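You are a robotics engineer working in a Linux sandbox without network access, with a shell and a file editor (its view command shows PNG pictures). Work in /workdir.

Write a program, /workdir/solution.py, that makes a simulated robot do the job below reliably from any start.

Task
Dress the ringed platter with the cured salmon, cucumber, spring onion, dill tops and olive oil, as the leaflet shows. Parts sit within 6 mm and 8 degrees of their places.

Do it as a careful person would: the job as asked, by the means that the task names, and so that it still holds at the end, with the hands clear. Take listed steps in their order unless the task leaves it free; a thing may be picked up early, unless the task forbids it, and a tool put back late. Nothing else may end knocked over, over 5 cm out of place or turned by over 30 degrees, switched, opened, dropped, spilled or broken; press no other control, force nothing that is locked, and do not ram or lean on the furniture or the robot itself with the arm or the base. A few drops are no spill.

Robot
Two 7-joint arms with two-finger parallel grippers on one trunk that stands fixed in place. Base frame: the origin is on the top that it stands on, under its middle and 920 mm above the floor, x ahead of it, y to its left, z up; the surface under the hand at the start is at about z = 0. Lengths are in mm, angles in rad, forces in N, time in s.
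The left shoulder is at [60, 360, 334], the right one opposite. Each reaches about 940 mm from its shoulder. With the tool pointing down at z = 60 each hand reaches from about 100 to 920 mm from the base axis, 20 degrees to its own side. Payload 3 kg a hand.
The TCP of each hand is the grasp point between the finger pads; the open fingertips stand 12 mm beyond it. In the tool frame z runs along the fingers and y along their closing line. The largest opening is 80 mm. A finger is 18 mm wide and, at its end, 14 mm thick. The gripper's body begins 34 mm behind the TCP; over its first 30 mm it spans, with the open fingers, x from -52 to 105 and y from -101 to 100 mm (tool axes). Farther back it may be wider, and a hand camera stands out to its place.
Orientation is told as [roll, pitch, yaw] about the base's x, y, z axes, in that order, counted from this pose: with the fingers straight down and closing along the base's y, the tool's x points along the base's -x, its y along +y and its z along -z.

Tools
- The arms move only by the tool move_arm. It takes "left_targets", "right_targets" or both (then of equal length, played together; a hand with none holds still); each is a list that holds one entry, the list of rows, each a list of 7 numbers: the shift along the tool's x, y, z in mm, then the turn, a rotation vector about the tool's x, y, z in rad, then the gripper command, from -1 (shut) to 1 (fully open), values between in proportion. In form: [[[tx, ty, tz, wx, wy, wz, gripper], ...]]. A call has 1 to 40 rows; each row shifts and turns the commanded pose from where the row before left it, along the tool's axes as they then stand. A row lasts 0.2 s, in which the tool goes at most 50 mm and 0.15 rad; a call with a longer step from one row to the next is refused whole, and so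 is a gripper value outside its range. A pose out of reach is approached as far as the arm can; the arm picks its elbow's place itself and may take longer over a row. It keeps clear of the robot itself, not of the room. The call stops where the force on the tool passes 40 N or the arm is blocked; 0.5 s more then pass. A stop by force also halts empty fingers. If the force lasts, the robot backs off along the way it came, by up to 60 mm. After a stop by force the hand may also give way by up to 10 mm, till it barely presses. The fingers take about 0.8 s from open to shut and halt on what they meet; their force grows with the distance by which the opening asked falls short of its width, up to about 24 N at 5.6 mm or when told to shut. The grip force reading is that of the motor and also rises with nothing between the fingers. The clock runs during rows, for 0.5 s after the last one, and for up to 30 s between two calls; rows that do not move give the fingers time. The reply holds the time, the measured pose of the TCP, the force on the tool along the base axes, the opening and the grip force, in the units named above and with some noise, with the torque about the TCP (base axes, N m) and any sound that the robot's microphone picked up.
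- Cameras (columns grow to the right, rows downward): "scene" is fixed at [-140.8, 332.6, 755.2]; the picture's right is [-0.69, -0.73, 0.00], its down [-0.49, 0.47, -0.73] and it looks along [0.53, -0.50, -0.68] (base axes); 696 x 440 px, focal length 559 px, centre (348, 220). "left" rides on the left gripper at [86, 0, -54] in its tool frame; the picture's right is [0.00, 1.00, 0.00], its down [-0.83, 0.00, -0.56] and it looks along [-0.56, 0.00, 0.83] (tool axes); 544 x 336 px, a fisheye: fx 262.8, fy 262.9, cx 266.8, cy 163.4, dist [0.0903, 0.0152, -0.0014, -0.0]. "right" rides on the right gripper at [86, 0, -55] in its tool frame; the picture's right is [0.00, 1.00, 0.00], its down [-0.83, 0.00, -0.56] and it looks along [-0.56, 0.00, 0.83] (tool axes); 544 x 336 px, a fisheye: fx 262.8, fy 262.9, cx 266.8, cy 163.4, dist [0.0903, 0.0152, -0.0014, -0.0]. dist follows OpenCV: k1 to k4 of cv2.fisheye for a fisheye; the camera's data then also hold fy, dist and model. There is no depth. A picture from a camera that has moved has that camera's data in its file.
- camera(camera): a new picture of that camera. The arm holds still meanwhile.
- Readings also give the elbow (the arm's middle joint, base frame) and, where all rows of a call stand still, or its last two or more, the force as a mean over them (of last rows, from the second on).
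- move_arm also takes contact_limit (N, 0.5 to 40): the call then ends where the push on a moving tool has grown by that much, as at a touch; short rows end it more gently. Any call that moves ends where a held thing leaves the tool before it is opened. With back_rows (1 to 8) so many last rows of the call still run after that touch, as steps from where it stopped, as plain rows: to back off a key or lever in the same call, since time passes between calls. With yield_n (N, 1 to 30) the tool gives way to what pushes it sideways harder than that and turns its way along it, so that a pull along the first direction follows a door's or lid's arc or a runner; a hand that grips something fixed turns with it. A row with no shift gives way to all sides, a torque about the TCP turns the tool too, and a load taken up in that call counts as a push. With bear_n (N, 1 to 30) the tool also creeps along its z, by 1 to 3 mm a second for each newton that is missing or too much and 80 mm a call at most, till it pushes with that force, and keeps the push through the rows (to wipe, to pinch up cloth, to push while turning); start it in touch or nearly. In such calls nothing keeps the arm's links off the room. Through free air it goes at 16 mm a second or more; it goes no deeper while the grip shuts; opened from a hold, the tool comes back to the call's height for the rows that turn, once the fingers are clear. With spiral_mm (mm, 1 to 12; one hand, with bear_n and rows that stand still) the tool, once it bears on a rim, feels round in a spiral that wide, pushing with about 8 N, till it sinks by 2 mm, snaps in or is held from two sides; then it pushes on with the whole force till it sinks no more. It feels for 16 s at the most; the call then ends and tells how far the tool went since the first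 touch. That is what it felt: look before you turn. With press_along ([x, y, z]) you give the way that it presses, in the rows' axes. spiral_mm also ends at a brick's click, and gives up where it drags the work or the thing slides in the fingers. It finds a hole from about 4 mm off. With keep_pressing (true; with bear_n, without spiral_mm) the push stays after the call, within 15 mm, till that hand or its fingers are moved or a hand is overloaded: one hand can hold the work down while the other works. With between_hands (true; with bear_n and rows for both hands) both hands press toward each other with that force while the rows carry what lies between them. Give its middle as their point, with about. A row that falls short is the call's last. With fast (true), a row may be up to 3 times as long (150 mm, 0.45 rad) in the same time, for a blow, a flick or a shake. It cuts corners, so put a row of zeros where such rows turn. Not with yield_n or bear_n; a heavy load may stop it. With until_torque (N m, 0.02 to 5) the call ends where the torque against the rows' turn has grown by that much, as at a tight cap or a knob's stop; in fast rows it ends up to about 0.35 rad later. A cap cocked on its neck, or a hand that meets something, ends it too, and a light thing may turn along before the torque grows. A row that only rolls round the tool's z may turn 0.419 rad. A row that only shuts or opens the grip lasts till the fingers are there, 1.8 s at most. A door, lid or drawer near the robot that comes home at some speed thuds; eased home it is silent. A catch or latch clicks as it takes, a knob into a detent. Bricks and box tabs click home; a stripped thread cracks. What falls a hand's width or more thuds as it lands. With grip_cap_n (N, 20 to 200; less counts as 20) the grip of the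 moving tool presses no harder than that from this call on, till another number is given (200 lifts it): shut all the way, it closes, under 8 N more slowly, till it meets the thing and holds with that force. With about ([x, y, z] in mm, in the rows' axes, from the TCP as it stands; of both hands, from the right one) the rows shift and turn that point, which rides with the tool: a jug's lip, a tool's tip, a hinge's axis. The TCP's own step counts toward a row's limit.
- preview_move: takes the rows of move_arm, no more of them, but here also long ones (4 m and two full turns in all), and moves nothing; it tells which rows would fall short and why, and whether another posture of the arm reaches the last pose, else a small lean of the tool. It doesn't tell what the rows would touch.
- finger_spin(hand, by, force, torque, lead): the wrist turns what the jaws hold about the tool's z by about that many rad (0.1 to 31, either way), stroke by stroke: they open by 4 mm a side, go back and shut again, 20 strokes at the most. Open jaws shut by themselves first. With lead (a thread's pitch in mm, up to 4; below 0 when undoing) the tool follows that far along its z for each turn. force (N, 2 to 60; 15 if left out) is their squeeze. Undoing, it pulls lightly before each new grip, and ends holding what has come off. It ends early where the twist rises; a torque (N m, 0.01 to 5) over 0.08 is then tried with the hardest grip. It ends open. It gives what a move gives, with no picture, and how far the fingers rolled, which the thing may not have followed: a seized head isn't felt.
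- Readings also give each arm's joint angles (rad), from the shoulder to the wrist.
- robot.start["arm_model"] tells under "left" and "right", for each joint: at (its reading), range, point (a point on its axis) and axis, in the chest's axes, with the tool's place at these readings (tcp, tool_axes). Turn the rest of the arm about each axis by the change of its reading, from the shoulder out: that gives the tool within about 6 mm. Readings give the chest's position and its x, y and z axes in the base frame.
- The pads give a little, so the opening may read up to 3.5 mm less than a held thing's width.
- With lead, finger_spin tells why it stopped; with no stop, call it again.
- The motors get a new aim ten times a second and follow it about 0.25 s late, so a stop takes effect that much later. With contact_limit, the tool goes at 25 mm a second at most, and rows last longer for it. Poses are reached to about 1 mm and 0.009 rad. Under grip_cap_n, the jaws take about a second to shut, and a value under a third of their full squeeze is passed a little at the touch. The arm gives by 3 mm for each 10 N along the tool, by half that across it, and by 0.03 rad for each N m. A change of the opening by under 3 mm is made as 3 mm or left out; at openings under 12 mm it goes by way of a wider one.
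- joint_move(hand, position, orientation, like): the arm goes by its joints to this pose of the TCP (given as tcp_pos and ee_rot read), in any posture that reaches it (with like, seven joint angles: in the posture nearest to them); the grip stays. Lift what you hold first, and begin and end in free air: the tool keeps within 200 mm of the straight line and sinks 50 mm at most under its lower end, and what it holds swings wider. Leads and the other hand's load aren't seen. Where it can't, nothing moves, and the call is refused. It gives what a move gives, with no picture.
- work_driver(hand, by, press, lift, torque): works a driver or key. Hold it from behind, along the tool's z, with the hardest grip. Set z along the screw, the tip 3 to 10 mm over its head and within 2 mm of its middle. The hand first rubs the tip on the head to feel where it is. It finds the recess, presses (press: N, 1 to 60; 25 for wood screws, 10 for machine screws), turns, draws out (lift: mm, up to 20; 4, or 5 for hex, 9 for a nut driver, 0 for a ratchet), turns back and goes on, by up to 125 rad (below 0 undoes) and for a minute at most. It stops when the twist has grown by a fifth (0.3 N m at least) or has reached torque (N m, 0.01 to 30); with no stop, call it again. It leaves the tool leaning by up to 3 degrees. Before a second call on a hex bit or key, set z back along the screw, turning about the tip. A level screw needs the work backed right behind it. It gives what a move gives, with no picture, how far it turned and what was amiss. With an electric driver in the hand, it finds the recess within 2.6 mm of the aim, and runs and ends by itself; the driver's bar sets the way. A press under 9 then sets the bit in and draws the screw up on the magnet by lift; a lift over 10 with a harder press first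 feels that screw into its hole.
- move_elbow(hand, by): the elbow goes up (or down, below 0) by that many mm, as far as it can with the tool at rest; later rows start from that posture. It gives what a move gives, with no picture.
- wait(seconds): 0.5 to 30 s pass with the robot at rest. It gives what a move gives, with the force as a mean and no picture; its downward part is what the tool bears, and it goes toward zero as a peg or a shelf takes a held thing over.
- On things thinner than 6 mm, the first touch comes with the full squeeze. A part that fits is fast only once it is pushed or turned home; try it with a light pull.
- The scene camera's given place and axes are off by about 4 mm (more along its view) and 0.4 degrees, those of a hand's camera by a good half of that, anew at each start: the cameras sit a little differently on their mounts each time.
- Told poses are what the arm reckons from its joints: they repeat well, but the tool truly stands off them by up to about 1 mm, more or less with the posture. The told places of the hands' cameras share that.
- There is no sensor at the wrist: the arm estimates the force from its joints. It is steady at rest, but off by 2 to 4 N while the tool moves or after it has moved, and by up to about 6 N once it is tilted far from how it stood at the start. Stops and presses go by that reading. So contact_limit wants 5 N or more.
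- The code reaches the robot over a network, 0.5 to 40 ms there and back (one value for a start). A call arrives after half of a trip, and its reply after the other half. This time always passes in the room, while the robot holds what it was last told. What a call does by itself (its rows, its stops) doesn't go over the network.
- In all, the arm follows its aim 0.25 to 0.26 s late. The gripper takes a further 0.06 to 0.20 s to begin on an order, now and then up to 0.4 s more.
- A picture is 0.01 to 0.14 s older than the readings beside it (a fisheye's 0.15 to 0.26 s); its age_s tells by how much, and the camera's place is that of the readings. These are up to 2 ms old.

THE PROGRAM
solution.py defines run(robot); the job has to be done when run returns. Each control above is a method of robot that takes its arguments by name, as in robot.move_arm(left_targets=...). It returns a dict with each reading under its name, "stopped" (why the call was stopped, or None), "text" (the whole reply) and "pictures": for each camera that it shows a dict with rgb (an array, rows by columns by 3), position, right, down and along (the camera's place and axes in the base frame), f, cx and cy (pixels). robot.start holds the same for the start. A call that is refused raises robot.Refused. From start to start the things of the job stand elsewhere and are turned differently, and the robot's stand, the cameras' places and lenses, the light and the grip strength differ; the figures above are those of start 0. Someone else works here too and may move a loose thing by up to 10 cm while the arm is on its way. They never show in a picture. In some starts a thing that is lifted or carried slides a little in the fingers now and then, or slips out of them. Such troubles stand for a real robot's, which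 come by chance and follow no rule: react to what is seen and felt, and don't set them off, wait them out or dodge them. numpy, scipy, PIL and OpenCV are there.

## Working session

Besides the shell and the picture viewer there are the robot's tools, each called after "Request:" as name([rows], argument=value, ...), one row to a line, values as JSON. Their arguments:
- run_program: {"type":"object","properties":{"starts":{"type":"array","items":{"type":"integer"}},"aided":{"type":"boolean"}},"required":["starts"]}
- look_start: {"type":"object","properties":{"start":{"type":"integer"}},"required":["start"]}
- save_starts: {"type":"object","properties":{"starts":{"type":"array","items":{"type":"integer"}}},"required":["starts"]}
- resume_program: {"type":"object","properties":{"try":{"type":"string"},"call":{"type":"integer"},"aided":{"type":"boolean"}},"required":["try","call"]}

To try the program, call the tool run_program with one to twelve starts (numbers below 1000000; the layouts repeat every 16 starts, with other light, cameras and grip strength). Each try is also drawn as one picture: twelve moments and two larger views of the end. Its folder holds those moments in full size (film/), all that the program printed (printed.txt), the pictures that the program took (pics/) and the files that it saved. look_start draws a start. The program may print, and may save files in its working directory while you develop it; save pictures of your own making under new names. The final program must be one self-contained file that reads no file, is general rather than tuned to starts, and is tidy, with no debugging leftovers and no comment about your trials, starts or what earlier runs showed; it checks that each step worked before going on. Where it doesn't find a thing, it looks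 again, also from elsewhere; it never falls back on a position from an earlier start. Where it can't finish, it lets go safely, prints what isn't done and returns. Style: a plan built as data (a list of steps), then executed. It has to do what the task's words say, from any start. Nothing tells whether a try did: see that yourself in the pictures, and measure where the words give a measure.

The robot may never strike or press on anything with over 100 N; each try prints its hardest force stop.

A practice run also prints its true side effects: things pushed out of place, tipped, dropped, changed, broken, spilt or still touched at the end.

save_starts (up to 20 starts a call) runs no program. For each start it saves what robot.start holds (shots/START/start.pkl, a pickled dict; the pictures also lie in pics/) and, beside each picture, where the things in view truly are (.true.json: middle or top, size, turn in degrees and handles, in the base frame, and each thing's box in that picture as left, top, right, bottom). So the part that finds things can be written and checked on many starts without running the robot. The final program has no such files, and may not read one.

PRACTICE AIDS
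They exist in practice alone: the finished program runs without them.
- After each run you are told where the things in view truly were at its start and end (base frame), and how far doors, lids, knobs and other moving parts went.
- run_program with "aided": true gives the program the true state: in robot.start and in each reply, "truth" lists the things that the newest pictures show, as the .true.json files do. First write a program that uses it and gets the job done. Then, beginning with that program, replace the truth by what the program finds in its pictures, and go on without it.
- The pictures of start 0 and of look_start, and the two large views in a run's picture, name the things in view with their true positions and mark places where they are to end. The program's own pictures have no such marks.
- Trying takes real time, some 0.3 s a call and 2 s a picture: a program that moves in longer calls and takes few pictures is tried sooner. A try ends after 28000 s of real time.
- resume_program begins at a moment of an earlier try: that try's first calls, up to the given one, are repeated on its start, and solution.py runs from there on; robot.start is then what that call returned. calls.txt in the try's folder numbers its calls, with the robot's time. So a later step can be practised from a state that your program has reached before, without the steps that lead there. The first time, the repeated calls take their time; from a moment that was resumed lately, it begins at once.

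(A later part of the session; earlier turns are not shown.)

View /workdir/v/a.png

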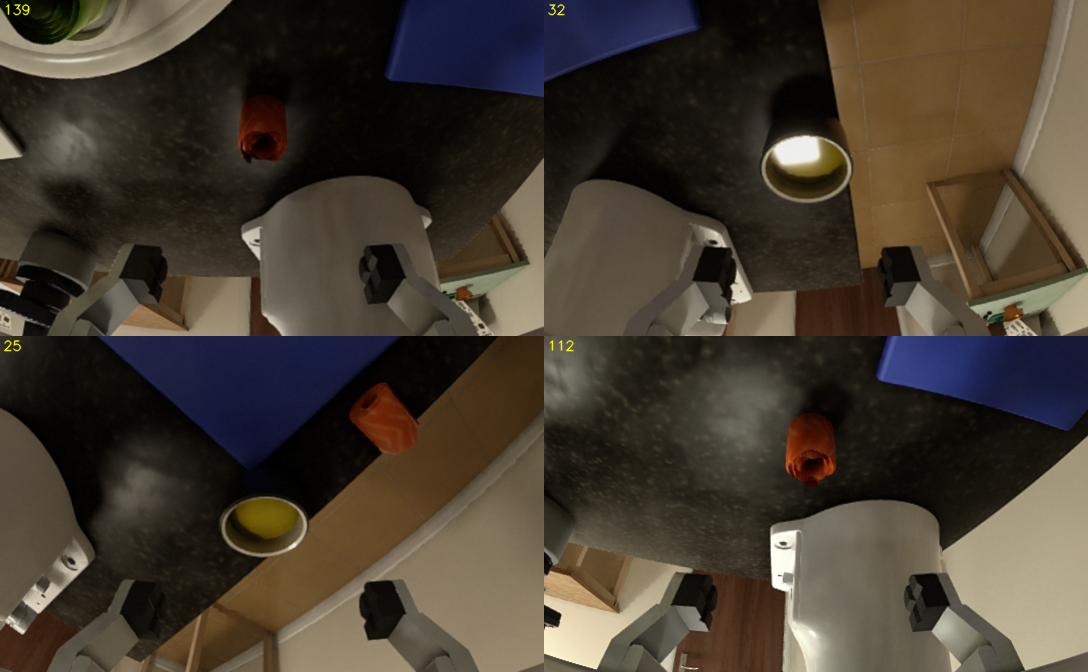

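```bash
cd /workdir/dev; wc -l src/*.py x_dev.py; cat src/85_cook.py
```

```text
    24 src/00_head.py
   103 src/10_geom.py
   150 src/20_chain.py
   212 src/30_scene.py
   139 src/40_view.py
   171 src/50_counter.py
   153 src/52_fit.py
   249 src/54_detect.py
   375 src/60_arm.py
   271 src/70_grasp.py
   194 src/80_lookout.py
   378 src/85_cook.py
    83 x_dev.py
  2502 total
# ---------------------------------------------------------------- dressing the platter

# A part of this kind goes on that ring (None: the middle one), into that part, at that height.
Step = namedtuple("Step", "kind ring into level")
CUP_RINGS, CURL_RINGS = (0, 2, 4), (1, 3, 5)
CUP_FLOOR = PLATTER_FLOOR + 9.0
PLAN = [
    Step(OIL, None, None, PLATTER_FLOOR),
    *(Step(CUP, ring, None, PLATTER_FLOOR) for ring in CUP_RINGS),
    *(Step(CURL, ring, None, PLATTER_FLOOR) for ring in CURL_RINGS),
    *(Step(SALMON, ring, CUP, CUP_FLOOR) for ring in CUP_RINGS),
    *(Step(ONION, ring, CURL, PLATTER_FLOOR) for ring in CURL_RINGS),
    *(Step(DILL, ring, SALMON, CUP_FLOOR) for ring in CUP_RINGS),
]
ATTEMPTS = 9
HOVER = 7.0   # how far above its receiver a part waits to be lined up
PLACE_TOLERANCE, TILT_TOLERANCE = 6.0, 8 * DEG
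# A dill top that is let go in the middle of its hole falls askew, so its stem is laid along the
# hole's wall on its heavy side. Roll and cup are set off the other way to make up for that.
DILL_OFFSET = 3.3
SET_OFF = {CUP: 1.2, SALMON: 4.0}
LOW_HOVER = 2.0     # how far above the floor a roll or a dill top is moved aside
SHOWING_SPOTS = [(150, 0, 150), (150, 60, 160), (100, 30, 200), (60, 90, 200)]  # from the platter
GENTLE_STEP = 3.05  # the least step by which the fingers open


def describe(step):
    ring = "the middle ring" if step.ring is None else f"ring {step.ring + 1}"
    return f"the {step.kind.name} on {ring}"


class Cook:
    """Carries out the steps of a plan."""

    def __init__(self, robot, plan):
        self.scene = Scene()
        self.arms = right, left = [Arm(robot, side, self.scene) for side in ("right", "left")]
        right.other, left.other = left, right
        self.lookout = Lookout(self.arms, self.scene)
        self.attempts = dict.fromkeys(plan, 0)
        self.misfit = None  # a part that has just been seen to sit badly in its place

    def carry_out(self):
        self.lookout.survey()
        while due := self.due_steps():
            self.attempt(due[0])
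            if not self.due_steps():
                self.lookout.look_over_platter()

    def due_steps(self):
        return [step for step, attempts in self.attempts.items()
                if attempts < ATTEMPTS and not self.is_done(step)
                and (step.into is None or self.receiver(step))]

    def is_done(self, step):
        return any(part.step == step for part in self.scene.parts)

    def receiver(self, step):
        return next((part for part in self.scene.parts
                     if part.step and part.step[:2] == (step.into, step.ring)), None)

    def place(self, step):
        """Where the leaflet wants the foot of the step's part."""
        offset = 0 if step.ring is None else RING_CIRCLE * heading(step.ring * np.pi / 3)
        return carried(self.scene.platter, (offset + step.level * UP)[None])[0]

    def aim(self, step):
        return self.place(step) + SET_OFF.get(step.kind, 0) * self.scene.platter[:3, 0]

    def seat(self, step):
        """Where the foot has to go to enter its receiver."""
        receiver = self.receiver(step)
        if receiver is None:
            return Seat(self.aim(step), RING_TOP - step.level)
        top = receiver.at(receiver.kind.height)
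        foot = np.r_[top[:2], step.level]
        inward = unit(self.place(step) - foot - self.scene.platter[:3, 0])
        return Seat(foot, top[2] - step.level, inward if step.kind is DILL else None)

    def fulfils(self, part, step):
        off = part.middle - self.place(step) - part.kind.height / 2 * UP
        return norm(off[:2]) < PLACE_TOLERANCE - 0.5 and off[2] < 3 and part.tilt < TILT_TOLERANCE

    def can_seat(self, arm, step):
        return (arm.load.kind is step.kind
                and find_delivery(arm, arm.q, arm.load, arm.opening, self.seat(step)) is not None)

    def attempt(self, step):
        self.attempts[step] += 1
        if any(arm.load and not self.can_seat(arm, step) for arm in self.arms):
            self.empty_hands()
        try:
            holder = next((arm for arm in self.arms if arm.load), None) or self.fetch(step)
            if holder:
                self.deliver(holder, step)
        except Setback as setback:
            print(f"{describe(step)}: {setback}")
            self.notice_losses(step)
            if self.attempts[step] % 3 == 0:
                self.empty_hands()

    def fetch(self, step):
        """Get a part for the step into a hand that can seat it, and return that arm.

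        Returns None if a part turns out to sit in the step's place already.
        """
        if step.kind is DILL:
            self.lookout.measure_from_above(self.receiver(step))
        seat = self.seat(step)
        near = seat.foot
        for _ in range(4):
            part, self.misfit = self.misfit, None
            if part is None or part.kind is not step.kind:
                part = self.lookout.find(step.kind, near)
            if self.fulfils(part, step):
                part.step = step
                return None
            self.scene.leaflet_margin = LEAFLET_MARGIN if part.failures < 2 else 0.0
            part.failures += 1
            part.belly = unit(part.axis * part.axis[2] - UP)
            grasp = plan_grasp(self.arms, part, seat)
            self.take(part, grasp)
            if grasp.goal is seat:
                return grasp.arm
            near = self.put_down(grasp.arm, grasp.goal).middle
        raise Setback("it does not come to lie handy")

    def take(self, part, grasp):
        arm, scene, name = grasp.arm, self.scene, part.kind.name
        arm.take_the_floor()
        arm.shunned.append(grasp.approach.tool)  # unless it works out
        arm.travel(grasp.approach.posture)
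        view, top = arm.look(), arm.tool
        seen, agreement = fit(part, [view], scene, LEVEL, [part])
        shift = (seen.middle - part.middle) * (agreement > FAIR_AGREEMENT)
        if part.kind.slender:  # one view tells its place only across the line of sight
            across = unit(np.cross(part.axis, view.eye - part.middle) * [1, 1, 0])
            shift = across * (shift @ across)
        if is_gone(part, [view], scene) or norm(shift) > 5:
            raise Setback(f"the {name} is not where it was")
        target = shifted(grasp.approach.tool, shift)
        try:
            arm.set_gap(grasp.holds.opening)
            arm.move(shifted(target, unit(grasp.approach.way) * (part.kind.radius + 15)))
            if arm.move(target) > 2:
                raise Setback(f"the fingers met something on their way to the {name}")
            arm.squeeze(grasp.holds)
        except Setback:
            arm.move(top)
            raise
        arm.load = centred(part.moved(inverse(shifted(arm.tool, -shift))))
        arm.opening = grasp.holds.opening
        scene.parts.remove(part)
        arm.move(top)
        arm.check_grip()
        arm.shunned.pop()

    def bring(self, arm, goal):
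        """Carry the load to the free point above the goal."""
        delivery = find_delivery(arm, arm.q, arm.load, arm.opening, goal)
        if delivery is None:
            raise Setback(f"the {arm.side} hand cannot set its part down as it holds it")
        arm.take_the_floor()
        arm.travel(delivery.posture)
        arm.check_grip()
        return delivery

    def let_go(self, arm, way):
        """Open the fingers, draw back, and enter the part in the scene."""
        part, arm.load = arm.load.moved(arm.tool), None
        self.scene.parts.append(part)
        while part.kind is DILL and arm.asked_gap < arm.opening - 2 * GENTLE_STEP:
            arm.set_gap(arm.asked_gap + GENTLE_STEP)
            arm.rest()
        arm.set_gap(arm.opening)
        arm.move(shifted(arm.tool, way))
        arm.set_gap(80)
        return part

    def put_down(self, arm, goal):
        delivery = self.bring(arm, goal)
        arm.move(delivery.tool)
        return self.let_go(arm, delivery.way)

    def deliver(self, arm, step):
        """Seat the load, with the other hand's camera helping, and check the result."""
        seat, watchers = self.seat(step), [arm]
        if step.kind is DILL:
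            self.show_load(arm)
        delivery = self.bring(arm, seat)
        try:
            if step.kind is DILL:
                self.plant(arm, step, delivery.tool)
            else:
                watchers = self.post_watcher(arm, delivery, seat.foot + (seat.depth + 10) * UP)
                self.insert(arm, step, delivery.tool, watchers)
        except Setback:
            if not arm.has_grip():
                arm.set_gap(arm.opening)
            arm.move(shifted(delivery.tool, delivery.way))
            raise
        self.verify(self.let_go(arm, delivery.way), step, watchers)

    def show_load(self, arm):
        """Hold the load up beyond the platter, and measure it with both cameras at right angles."""
        spots = self.scene.platter[:3, 3] + SHOWING_SPOTS
        own_side = np.sign(arm.chain.shoulder[1])
        tools = np.concatenate([Seat(spot, 0).tools(arm, arm.load)[0] for spot in spots])
        costs = 12 * angle_between(tools[:, :3, 0] * [1, 1, 0], heading(own_side * 40 * DEG)) ** 2
        arm.take_the_floor()
        arm.travel_to_any(tools, costs + np.linspace(0, 6, len(tools)))
        arm.check_grip()
        across = arm.tool[:3, 1] * -np.sign(own_side * arm.tool[1, 1])
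        arm.other.go_to_see(arm.load.moved(arm.tool).at(20), 190, 88 * DEG, (), [across])
        self.measure_load(arm, self.lookout.platter_views([arm, arm.other]))

    def post_watcher(self, arm, delivery, point):
        """Aim the other hand's camera at the point, from its own side. Returns who can see it."""
        watcher, watchers = arm.other, [arm]
        side = unit((watcher.chain.shoulder - point) * [1, 1, 0])
        across = arm.tool[:3, 1] * np.sign(arm.tool[:3, 1] @ side)
        near_by = (watcher.tool[:3, 3] - point) * [1, 1, 0]
        arm.claimed = arm.chain.follow(arm.q[None], -delivery.way, 2)[0][0]
        for distance, slant, toward in ((240, 60, side + 0.7 * across), (280, 45, side),
                                        (380, 50, near_by)):
            with suppress(Setback):
                watcher.go_to_see(point, distance, slant * DEG, (), [toward])
                watchers.append(watcher)
                break
        arm.claimed = []
        return watchers

    def insert(self, arm, step, planned, watchers):
        """Line the load up just above its receiver, and lower it in."""
        height = (self.seat(step).depth + HOVER) * UP
        for _ in range(4):
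            arm.check_grip()
            views = self.lookout.platter_views(watchers)
            self.measure_load(arm, views)
            target = self.line_up(arm, step, planned, views)
            correction = norm((shifted(target, height) - arm.tool)[:3, 3])
            arm.move(shifted(target, height))
            if correction < 2.5:
                break
        if step.kind is ONION:
            foot = arm.load.foot
            arm.move(shifted(target, height - 2 * HOVER * UP))
            self.measure_load(arm, self.lookout.platter_views(watchers))
            if norm(arm.load.foot - foot) > 5:
                raise Setback("it has missed the hole")
        if step.kind is SALMON:
            self.lower(arm, shifted(target, LOW_HOVER * UP))
            target = shifted(target, self.aim(step) - self.seat(step).foot)
            arm.move(shifted(target, LOW_HOVER * UP))
        self.lower(arm, target)

    def plant(self, arm, step, planned):
        """Lower a dill top into its roll by stages, as long as it stays put in the fingers."""
        seat = self.seat(step)
        for height in (2 * HOVER, HOVER / 2):
            target = self.line_up(arm, step, planned, self.lookout.platter_views([arm]))
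            arm.move(shifted(target, (seat.depth + height) * UP))
        for height in (seat.depth - HOVER, LOW_HOVER):
            arm.check_unshifted()
            self.lower(arm, shifted(target, height * UP))
        self.stand_against_wall(arm, target, seat.foot)

    def lower(self, arm, target):
        short = arm.move(target)
        arm.check_grip()
        if short > 2.5:
            raise Setback(f"it stopped {short:.0f} mm above its seat")

    def stand_against_wall(self, arm, centred_tool, foot):
        """Slide a dill top's foot to the wall of its hole, plant it, and let the head follow."""
        side = turn(UP, 30 * DEG) @ arm.load.moved(centred_tool).belly
        foot_first = pose(foot + DILL_OFFSET * side, turn(unit(np.cross(side, UP)), DEG))
        target = foot_first @ pose(-foot) @ centred_tool
        for shift in (LOW_HOVER * UP, -1.5 * UP, side - 1.5 * UP):
            arm.move(shifted(target, shift))
        arm.check_grip()

    def line_up(self, arm, step, planned, views):
        """The tool pose near `planned` that seats the load, if the views show its receiver."""
        receiver = self.receiver(step)
        with_load = replace(self.scene, parts=self.scene.parts + [arm.load.moved(arm.tool)])
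        if receiver and is_gone(receiver, views, with_load):
            receiver.step = None
            raise Setback(f"the {receiver.kind.name} is not where it was")
        rotation = swing(planned[:3, :3] @ arm.load.axis, UP) @ planned[:3, :3]
        foot = self.seat(step).foot + 0.7 * UP
        target = pose(foot - rotation @ arm.load.foot - arm.error, rotation)
        change = inverse(planned) @ target
        if (norm(change[:3, 3]) > 15 or norm(rotation_vector(change[:3, :3])) > 14 * DEG
                or not arm.fits_at(target)):
            raise Setback("it has shifted in the fingers")
        return target

    def measure_load(self, arm, views):
        """Bring up to date how the part sits in the fingers; it may have slid or swung there."""
        tool = shifted(arm.tool, arm.error)
        guess = arm.load.moved(tool)
        precise = guess.kind.slender and len(views) > 1
        held, agreement = found = fit(guess, views, self.scene, HELD if precise else SLID)
        if agreement < 0.3 or not precise and norm(held.middle - guess.middle) < 2.5:
            held = guess
        if agreement < (0.6 if precise else 0.3) and guess.kind is not OIL:
            swings = pose(rotation=turn(np.eye(3)[1], np.arange(-60, 61, 15) * DEG))
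            fits = [fit(arm.load.moved(frame), views, self.scene, ROUGH) for frame in tool @ swings]
            counts = [agreeing_edges(*entry, views, self.scene) * (entry[1] > 0.6) for entry in fits]
            if max(counts) > agreeing_edges(*found, views, self.scene) + 35:
                held = fits[np.argmax(counts)][0]
        arm.load = held.moved(inverse(tool))

    def verify(self, part, step, watchers):
        """Count the step as done if the part is seen to sit in its place."""
        if step.kind is DILL:
            views = self.lookout.views_round(part.at(34), 140, 62 * DEG)
        else:
            views = self.lookout.platter_views(watchers)
        if not (measure_seated(part, views, self.scene) and self.fulfils(part, step)):
            views = self.lookout.views_round(part.middle)
            seen = measure_seated(part, views, self.scene)
            if not (seen and self.fulfils(part, step)):
                if step.into:
                    measure_seated(self.receiver(step), views, self.scene)
                self.misfit = part if seen else None
                raise Setback("it does not sit in its place")
        part.step = step

    def notice_losses(self, step):
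        """Look for any part that has left the fingers, and for the platter if it has moved."""
        if self.lookout.platter_lost:
            self.lookout.find_platter_again()
        for arm in self.arms:
            if arm.load and not arm.has_grip():
                fallen, arm.load = arm.load.moved(arm.tool), None
                arm.set_gap(80)
                with suppress(Setback):
                    if not self.has_fallen_into_place(step):
                        self.lookout.search_round(fallen.middle)

    def has_fallen_into_place(self, step):
        part = Part(step.kind, self.seat(step).foot, UP, step=step)
        views = self.lookout.views_round(part.middle)
        if measure_seated(part, views, self.scene) and self.fulfils(part, step):
            self.scene.parts.append(part)
        return self.is_done(step)

    def empty_hands(self):
        """Set down what the hands hold: on a free spot, or else right where they are."""
        for arm in self.arms:
            for standing in (True, False):
                if arm.load and not (standing and arm.load.kind.slender):
                    with suppress(Setback):
                        self.put_down(arm, Stopover(free_spots(arm, arm.load), standing))
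            if arm.load:
                way = arm.headroom() * UP
                arm.move(shifted(arm.tool, -way))
                self.let_go(arm, way)

    def step_back(self):
        self.empty_hands()
        for arm in self.arms:
            with suppress(Setback):
                arm.take_the_floor()


def run(robot):
    cook = Cook(robot, PLAN)
    try:
        cook.carry_out()
    except Setback as setback:
        print(f"Stopping: {setback}")
    cook.step_back()
    for step in PLAN:
        if not cook.is_done(step):
            print(f"Not done: {describe(step)}")
```

```bash
cd /workdir/dev; cat src/00_head.py src/30_scene.py src/54_detect.py
```

```text
"""Dress the ringed platter as its leaflet shows.

The hand cameras map the counter and measure each part; a model of the arms and of the counter
chooses the hand, the grasp and the way. Lengths are in mm, angles in rad, poses are 4 x 4
matrices in the base frame.
"""
from collections import namedtuple
from contextlib import suppress
from dataclasses import dataclass, field, replace

import cv2
import numpy as np
from scipy import ndimage
from scipy.optimize import least_squares
from scipy.sparse.csgraph import dijkstra
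from scipy.spatial.transform import Rotation

UP = np.array([0.0, 0.0, 1.0])
DOWNWARD = np.diag([-1.0, 1.0, -1.0])
DEG = np.pi / 180


class Setback(Exception):
    """A step did not work out; it may be tried again from a fresh look."""
# ---------------------------------------------------------------- the things on the counter

# The opening at which the pads touch a part, by how much they close further to hold it, from which
# force on it is held well, by how much a looser grip is tightened, and which force would harm it.
Pinch = namedtuple("Pinch", "width bite least step most", defaults=[1.0, np.inf])


@dataclass(frozen=True)
class Kind:
    """A kind of part. All are round; heights run along the axis from the lower end."""
    name: str
    colour: str
    bulk: tuple       # cylinders (from, to, radius) that enclose it
    outline: tuple    # circles (height, radius) that span what the cameras measure
    handle: tuple     # the heights between which the pads may hold it
    pinch: Pinch
    rim: tuple = ()   # height, radius and width of a bright band on its top
    crown: tuple = ()  # circles that span its leaves

    @property
    def height(self):
        return self.bulk[-1][1]

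    @property
    def radius(self):
        return self.bulk[-1][2]

    @property
    def slender(self):
        return len(self.bulk) > 1


OIL = Kind("olive oil dish", "yellow", ((0, 27, 24.5),), ((17, 21.0), (27, 21.8)),
           (10, 27), Pinch(48.0, 3.0, 2.0), rim=(27, 23.2, 2.0))
CUP = Kind("cucumber cup", "green", ((0, 26, 23),), ((0, 22.8), (25.7, 22.8)),
           (8, 26), Pinch(46.0, 3.0, 2.0), rim=(25.7, 20.0, 6.0))
CURL = Kind("cucumber curl", "green", ((0, 27, 22.5),), ((0, 21.5), (25, 21.5)),
            (8, 25), Pinch(44.5, 3.8, 2.0))
SALMON = Kind("salmon roll", "red", ((0, 30, 14),), ((0, 13.2), (27, 13.4)),
              (3, 28), Pinch(28.0, 0.3, 1.5, 0.35, 6.0))
ONION = Kind("spring onion brush", "green", ((0, 48, 6.5), (48, 64, 9)), ((0, 5.6), (41, 5.4)),
             (38, 58), Pinch(12.8, 2.3, 2.0), crown=((41, 5.4), (60, 8)))
DILL = Kind("dill top", "green", ((0, 40, 2.5), (40, 52, 9), (52, 72, 15)), ((0, 2.0), (38, 2.0)),
            (52, 66), Pinch(32.8, 1.0, 3.0, 0.4, 12.0), crown=((38, 2), (58, 13), (67, 10)))


@dataclass(eq=False)
class Part:
    kind: Kind
    foot: np.ndarray
    axis: np.ndarray
    belly: np.ndarray = field(default_factory=lambda: np.zeros(3))  # the way to its heavy side
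    step: tuple = None       # the step of the plan that it fulfils where it is
    inspected: bool = False  # it has been looked at from close by
    failures: int = 0        # how often it could not be taken

    def at(self, height):
        return self.foot + self.axis * height

    @property
    def middle(self):
        return self.at(self.kind.height / 2)

    @property
    def tilt(self):
        return angle_between(self.axis, UP)

    @property
    def frame(self):
        return pose(self.foot, swing(UP, self.axis))

    def moved(self, frame):
        return Part(self.kind, carried(frame, self.foot[None])[0], frame[:3, :3] @ self.axis,
                    frame[:3, :3] @ self.belly)

    def balls(self):
        return beads([(self.at(a + min(r, b - a) / 2), self.at(b - min(r, b - a) / 2), r)
                      for a, b, r in self.kind.bulk])

    def distance(self, points):
        height = (points - self.foot) @ self.axis
        across = norm(points - self.foot - height[..., None] * self.axis)
        return np.min([prism_distance(across - r, np.abs(height - (a + b) / 2) - (b - a) / 2)
                       for a, b, r in self.kind.bulk], 0)


PLATTER_RADIUS, PLATTER_RIM, PLATTER_FLOOR = 115.3, 14.0, 9.0
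RING_CIRCLE, RING_RADIUS, RING_TOP = 68.0, 29.0, 12.0
BOARD_TOP, PLATE_TOP = 8.0, 28.0
RACK_SIZE, RACK_FLOOR = np.array([200.0, 44.0, 22.0]), 5.0
RACK_HOLES = np.arange(-80, 81, 32)
LEAFLET_SIZE, LEAFLET_MARGIN = np.array([135.0, 420.0, 265.0]), 6.0
WORK_WIDTH = 400.0
MAP_CORNER, MAP_CELL, MAP_SHAPE = np.array([60.0, -780.0]), 3.0, (250, 440)


def map_points(height):
    cells = MAP_CORNER + MAP_CELL * np.stack(np.indices(MAP_SHAPE), -1)
    return np.dstack([cells, np.full(MAP_SHAPE, float(height))])


def map_lookup(grid, points):
    index = np.moveaxis((points[..., :2] - MAP_CORNER) / MAP_CELL, -1, 0)
    return ndimage.map_coordinates(grid, index, order=1, mode="nearest")


@dataclass
class Scene:
    """What is known of the counter."""
    platter: np.ndarray = None   # frame under its middle, x toward the ring nearest the leaflet
    platter_radius: float = PLATTER_RADIUS
    leaflet: np.ndarray = None   # frame at the middle of its lower edge, x toward its back
    leaflet_margin: float = LEAFLET_MARGIN
    rack: np.ndarray = None      # frame under its middle, x along it
    boards: np.ndarray = field(  # map of the signed distance from the cutting boards
        default_factory=lambda: np.full(MAP_SHAPE, 200.0))
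    bare: np.ndarray = None      # map of how far the bare counter extends round each cell
    unknown: float = 270.0       # the height up to which things may stand that are not mapped yet
    columns: list = field(default_factory=list)
    plates: list = field(default_factory=list)
    parts: list = field(default_factory=list)

    def loose_parts(self, kind=None):
        return [part for part in self.parts if part.step is None and kind in (None, part.kind)]

    def discs(self):
        return [(self.platter[:2, 3], PLATTER_RADIUS, PLATTER_RIM)] + self.plates

    def in_work_area(self, points, margin=0):
        return np.abs(points[..., 1] - self.platter[1, 3] - 40) < WORK_WIDTH - margin

    def support(self, points):
        """The height of the surface under each point."""
        height = np.where(map_lookup(self.boards, points) < 0, BOARD_TOP, 0.0)
        on_platter = norm(points[..., :2] - self.platter[:2, 3]) < PLATTER_RADIUS
        return np.where(on_platter, PLATTER_FLOOR, height)

    def leaflet_distance(self, points):
        x, y, z = np.moveaxis(carried(inverse(self.leaflet), points), -1, 0)
        depth, width, height = LEAFLET_SIZE
        off_face = (z * depth - x * height) / np.hypot(depth, height)
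        return prism_distance(np.abs(y) - width / 2, np.maximum(off_face, z - height))

    def leaflet_outline(self):
        corners = LEAFLET_SIZE * np.array([(0, -0.5, 0), (0, 0.5, 0), (1, 0.5, 1), (1, -0.5, 1)])
        sides = np.linspace(corners, np.roll(corners, -1, 0), 20, axis=1)
        return carried(self.leaflet, sides.reshape(-1, 3))

    def rack_distance(self, points):
        if self.rack is None:
            return np.full(points.shape[:-1], np.inf)
        across = rectangle_distance(carried(inverse(self.rack), points), RACK_SIZE)
        return prism_distance(across, points[..., 2] - RACK_SIZE[2])

    def column_distance(self, points):
        """Distance of each point from the columns that carry the robot's shoulders."""
        across = np.min([norm(points[..., :2] - column) for column in self.columns], 0)
        z = points[..., 2]
        return prism_distance(across - np.interp(z, (90, 150), (72, 58)), z - 390)

    def may_hold_part(self, points):
        return self.in_work_area(points) & (self.leaflet_distance(points) > 8)

    def has_room_for(self, part):
        """Whether the part can be where it seems to be: in no other, and above the counter."""
        upper = part.at(0.75 * part.kind.height)[None]
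        lowest = min(part.at(height)[2] - radius * np.sin(part.tilt)
                     for height, radius in ((0, 0), *part.kind.outline))
        return (min(lowest, upper[0, 2]) > -7
                and all(other.distance(upper)[0] > 0 for other in self.parts if other is not part))

    def hides(self, points, eye, but=()):
        """Whether a part, the rack or the platter's rings stand between each point and the eye."""
        steps = np.array([0, 2, 5, 9, 14, 20, 27, 35, 44, 54, 65, 77])
        line = points[:, None] + unit(eye - points)[:, None] * steps[:, None]
        hidden = (self.support(points) == PLATTER_FLOOR) & (points[:, 2] < RING_TOP + 1)
        for part in self.parts:
            if part not in but and (norm(points - part.middle) < 120).any():
                hidden |= (part.distance(line) < 1.5).any(1)
        return hidden | (self.rack_distance(line) < 1).any(1)

    def green_behind(self, points, eye, but=()):
        """Whether the eye sees each point against a green part."""
        line = points[:, None] + unit(points - eye)[:, None] * np.arange(4, 200, 5)[:, None]
        backed = np.zeros(len(points), bool)
        for part in set(self.parts) - set(but):
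            if part.kind.colour == "green" and (norm(points - part.middle) < 220).any():
                backed |= (part.distance(line) < 1).any(1)
        return backed

    def distance(self, points, but=()):
        """Signed distance of each point from everything known, except the parts in `but`."""
        z = points[..., 2]
        if self.leaflet is None:
            return z - self.unknown
        unseen = prism_distance(WORK_WIDTH + 150 - np.abs(points[..., 1] - self.platter[1, 3]),
                                z - 290)
        result = np.minimum(self.leaflet_distance(points) - self.leaflet_margin, unseen)
        low = points[z < 190]
        height = low[:, 2]
        gaps = [height - self.unknown,
                prism_distance(map_lookup(self.boards, low), height - BOARD_TOP)]
        gaps += [prism_distance(norm(low[:, :2] - middle) - radius, height - top)
                 for middle, radius, top in self.discs()]
        gaps = np.min(gaps + [self.rack_distance(low)], 0)
        for part in self.parts:
            if part not in but:
                x, y, _ = part.middle
                near = np.flatnonzero((np.abs(low[:, 0] - x) < 130) & (np.abs(low[:, 1] - y) < 130))
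                gaps[near] = np.minimum(gaps[near], part.distance(low[near]))
        result[z < 190] = np.minimum(result[z < 190], gaps)
        return result
# ---------------------------------------------------------------- finding parts

VOXEL = 4.0
FAIR_AGREEMENT = 0.45


def carve(views, points, colour, scene):
    """How surely each point lies in something of the colour that is none of the known parts."""
    flat = points.reshape(-1, 3)
    hits, misses, open_ = np.zeros(len(flat)), np.zeros(len(flat)), np.arange(len(flat))
    for view in views:
        spots = view.project(flat[open_])
        shown = view.shows(flat[open_], spots)
        weight = sample(view.unexplained(scene), spots[shown])
        value = sample(cv2.dilate(view.mask(colour), np.ones((2, 2))), spots[shown] + 0.5)
        hits[open_[shown]] += weight * value
        misses[open_[shown]] += weight * (1 - value)
        open_ = open_[misses[open_] < 3.5 + 2 * hits[open_]]
    return (hits / (hits + misses + 0.01) * ramp(hits, 1.0, 1.5)).reshape(points.shape[:-1])


def best_views(views, point, count=5):
    """Views that show the surroundings of the point from near by and from different sides."""
    around = point + circle(22, 0, 8)
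    worth = np.array([view.shows(around).mean() ** 2 / view.pixel_size(point) for view in views])
    lines = np.array([view.eye - point for view in views])
    chosen = []
    while len(chosen) < count and worth.max() > 0.01:
        chosen.append(views[worth.argmax()])
        worth *= ramp(angle_between(lines, lines[worth.argmax()]), 0, 30 * DEG)
    return chosen


def face_colours(part, views, height, radii):
    """Colours on rings across the part at that height, from the view that faces them best."""
    outward = part.axis * np.sign(height - part.kind.height / 2)
    points = carried(part.frame, circle(np.array(radii)[:, None, None], height, 36))
    facing = [np.cos(angle_between(view.eye - part.middle, outward)) * view.shows(points).mean()
              for view in views]
    view = views[np.argmax(facing)]
    return sample(view.rgb, view.project(points)) * 100 / view.lens.white


def paleness(part, views):
    """How pale the green on top of the part is: a cup's cut face is, a curl's skin is not."""
    r, g, b = np.moveaxis(face_colours(part, views, 25, (15, 17, 19, 21)), -1, 0)
    return np.median((b / (g + 5) * (b < 0.9 * g)).max(0))


def turned_round(part):
    return Part(part.kind, part.at(part.kind.outline[-1][0]), -part.axis)


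def flat_end_down(part, views):
    """A lying salmon roll, with its foot at the end that is smooth."""
    roughness = [np.log(face_colours(part, views, height, (7, 9, 11))[..., 0] + 6).std()
                 for height, _ in part.kind.outline]
    return part if roughness[0] < roughness[1] else turned_round(part)


def drooping(part, views, scene, but):
    """A dill top in the rack, leaning to the side to which its head spreads."""
    sides = unit(np.cross(UP, [view.eye - part.middle for view in views]))
    steps, offsets = np.arange(-22, 23), []
    for view, side in zip(views, sides):
        points = part.at(np.arange(45, 95)[:, None, None]) + steps[:, None] * side
        green = sample(view.mask("green") * view.unexplained(scene, but), view.project(points))
        offsets.append((green @ steps).sum() / (green.sum() + 1))
    axis = unit(UP + 3 * DEG * unit(np.linalg.lstsq(sides, offsets, rcond=0.1)[0]))
    return Part(part.kind, part.at(28) - 28 * axis, axis)


def settled(part, views, scene, but=()):
    """A part that seems to stand level or in the rack, taken as standing exactly so."""
    if part.kind.slender:
        if part.tilt < 25 * DEG:
            foot = np.r_[part.middle[:2], RACK_FLOOR]
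            if scene.rack_distance(foot[None])[0] < 0:
                part = fit(Part(part.kind, foot, UP), views, scene, SOCKETED, but)[0]
                return drooping(part, views, scene, but) if part.kind is DILL else part
        return part
    ground = scene.support(part.foot[None])[0]
    ends = np.array([part.foot, part.at(part.kind.height)])
    lying = np.r_[part.middle[:2], ground + part.kind.outline[0][1]]
    if abs(part.axis[2]) < 0.2 and norm(part.middle - lying) < 4 and not np.ptp(scene.support(ends)):
        axis = unit(part.axis * [1, 1, 0])
        return Part(part.kind, lying - axis * part.kind.height / 2, axis)
    level = np.ptp(scene.support(part.foot + circle(0.3 * part.kind.radius, 0, 8))) == 0
    if part.tilt > (10 if level else 6) * DEG or abs(part.foot[2] - ground) > 3.5:
        return part
    if scene.support(part.foot + circle(part.kind.radius - 2, 0, 16)).max() > ground:
        return part
    return fit(Part(part.kind, np.r_[part.middle[:2], ground], UP), views, scene, LEVEL, but)[0]


def round_part_at(middle, kind, views, scene):
    """The best account of a round part at about that place, and how well it agrees."""
    def attempt(kind, axis):
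        return fit(Part(kind, middle - axis * kind.height / 2, axis), views, scene, ROUGH)

    part, agreement = attempt(kind, UP)
    if kind is CURL:
        cup, as_cup = attempt(CUP, UP)
        if paleness(part, views) + as_cup - agreement > 0.22:
            part, agreement = cup, as_cup
    if kind is SALMON or part.kind is CURL and agreement < 0.55:
        lying = max((attempt(kind, axis) for axis in circle(1.0, 0, 8)[:4]), key=lambda f: f[1])
        if lying[1] > agreement + 0.04:
            part, agreement = lying
    if part.tilt > 130 * DEG:
        part = turned_round(part)
    return part, agreement


def find_round_parts(views, scene, points, kind):
    """Enter in the scene the parts of the kind's colour and size that it lacks."""
    filled = carve(views, points, kind.colour, scene) * scene.may_hold_part(points)
    sides = np.array([1.25 * kind.radius, 1.25 * kind.radius, 4 if kind is OIL else 16]) / VOXEL
    if kind is OIL:
        sides[:2] = 4
    solid = ndimage.uniform_filter(filled, sides.round()) > 0.68
    score = ndimage.gaussian_filter(filled, kind.radius / VOXEL / 2, mode="constant") * solid
    raised = points[..., 2] - scene.support(points[:, :, :1]) - kind.height / 2
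    score *= np.where(np.abs(raised) < 6, 2, 1)
    while score.max() > 0:
        index = np.unravel_index(score.argmax(), score.shape)
        middle = points[index] - UP * (raised[index] if abs(raised[index]) < 6 else 0)
        score *= norm((points - middle) * [1, 1, 0.4]) > 1.3 * kind.radius
        part, agreement = round_part_at(middle, kind, best_views(views, middle), scene)
        if agreement > FAIR_AGREEMENT and scene.has_room_for(part):
            scene.parts.append(part)


def longest_streak(filled, points):
    """The two ends of the best filled straight line of voxels, or None."""
    seeds = np.argwhere(filled > 0.6)
    if not len(seeds):
        return None
    seeds = seeds[::1 + len(seeds) // 1500]
    rise = (np.arange(300) + 0.5) / 300
    ways = heading(2.4 * np.arange(300)) * np.sqrt(1 - rise ** 2)[:, None] + rise[:, None] * UP
    soft = 0.7 * filled + 0.3 * ndimage.gaussian_filter(filled, 1.0)

    def along(seed, way, steps):
        index = seed[..., None, :] + way[..., None, :] * steps[:, None]
        return ndimage.map_coordinates(soft, np.moveaxis(index, -1, 0), order=1)

    score = along(seeds[:, None], ways, np.linspace(-6.5, 6.5, 10)).mean(-1)
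    k, j = np.unravel_index(score.argmax(), score.shape)
    if score[k, j] < 0.33:
        return None
    steps = np.arange(0, 14, 0.5)
    ends = [sign * steps[np.cumsum(along(seeds[k], sign * ways[j], steps) - 0.3).argmax()]
            for sign in (-1, 1)]
    return [points[tuple(seeds[k])] + VOXEL * end * ways[j] for end in ends]


def find_parts_in_rack(views, scene, points):
    """Enter in the scene the parts in the holes of the rack that it lacks."""
    for foot in carried(scene.rack, np.array([(x, 0, RACK_FLOOR) for x in RACK_HOLES])):
        stalk = foot + circle(1.5, 0, 4) + UP * np.arange(26, 56, 3)[:, None, None]
        if (norm(points[..., 0, :] - foot).min() < 10 and scene.has_room_for(Part(ONION, foot, UP))
                and carve(views, stalk, "green", scene).mean() > 0.5):
            near = best_views(views, foot + 40 * UP)
            guesses = [fit(Part(kind, foot, UP), near, scene, SOCKETED)[0] for kind in (ONION, DILL)]
            cover = overlaps(guesses, near, scene)
            if cover.max() > 0.25:
                scene.parts.append(guesses[cover.argmax()])


def find_slender_parts(views, scene, points):
    """Enter in the scene the onion brushes and dill tops that it lacks."""
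    filled = carve(views, points, "green", scene) * scene.may_hold_part(points)
    while (ends := longest_streak(filled, points)) is not None:
        middle, axis = np.mean(ends, 0), unit(ends[1] - ends[0] + 1e-3 * UP)
        near = best_views(views, middle)
        guesses = [Part(kind, head - way * (kind.height + 1), way) for kind in (ONION, DILL)
                   for head, way in zip(ends, (-axis, axis))]
        guesses = [fit(guess, near, scene, ROUGH)[0] for guess in guesses]
        guesses = [replace(guess, foot=guess.at(shift)) for guess in guesses
                   for shift in range(-32, 25, 4)]
        cover = overlaps(guesses, near, scene)
        part, agreement = fit(guesses[cover.argmax()], near, scene, CLOSE)
        streak = Part(ONION, middle - axis * ONION.height / 2, axis)
        filled *= streak.distance(points) > 1
        if agreement > FAIR_AGREEMENT and scene.has_room_for(part):
            scene.parts.append(part)
            left = filled > 0.1
            filled[left] = carve(views, points[left], "green", scene)


def find_parts(views, scene, low, high):
    """Enter in the scene all parts between two corners of the counter that it lacks."""
    points = np.stack(np.mgrid[low[0]:high[0]:VOXEL, low[1]:high[1]:VOXEL, 2:96:VOXEL], -1)
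    known = len(scene.parts)
    for kind in (CURL, SALMON, OIL):
        find_round_parts(views, scene, points, kind)
    if scene.rack is not None:
        find_parts_in_rack(views, scene, points)
    find_slender_parts(views, scene, points)
    for part in scene.parts[known:]:
        measure(part, views, scene)
    for part in scene.parts[known:][::-1]:
        if not scene.has_room_for(part):
            scene.parts.remove(part)


def is_gone(part, views, scene):
    """Whether a view has a free sight of where the part was, and does not show it there."""
    if part.kind.slender:
        core = np.array([part.at(h) for h in np.linspace(4, 0.85 * part.kind.height, 16)])
    else:
        height = part.kind.outline[0][0] + 3 if part.kind is OIL else 0.75 * part.kind.height
        core = carried(part.frame, circle(0.55 * part.kind.radius, height, 16))
    shares = []
    for view in views:
        free = view.shows(core) & ~scene.hides(core, view.eye, [part])
        if free.sum() > 5:
            mask = cv2.dilate(view.mask(part.kind.colour), np.ones((5, 5)))
            shares.append(sample(mask, view.project(core[free])).mean())
    return bool(shares) and np.mean(shares) < 0.6


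def measure(part, views, scene):
    """Bring a part of the scene up to date, and tell whether the views bear it out."""
    views = best_views(views, part.middle)
    found, agreement = fit(part, views, scene, CLOSE, [part])
    if agreement < FAIR_AGREEMENT:
        return False
    found = settled(found, views, scene, [part])
    part.foot, part.axis = found.foot, found.axis
    return True


def measure_seated(part, views, scene):
    """The same for a part that was set into another; a slender one can only tip in its hole."""
    if is_gone(part, views, scene):
        return False
    if part.kind is DILL:  # too little of its stem is left in sight to be measured
        return True
    found, agreement = fit(part, views, scene, LEVEL, [part])
    needed = 0.3 if part.kind is OIL else FAIR_AGREEMENT  # its rim hardly shows against white
    if agreement < needed:
        return False
    if part.kind.slender:
        part.axis = unit(found.at(part.kind.outline[-1][0] - 4) - part.foot)
    else:
        part.foot = found.foot
    return True
```

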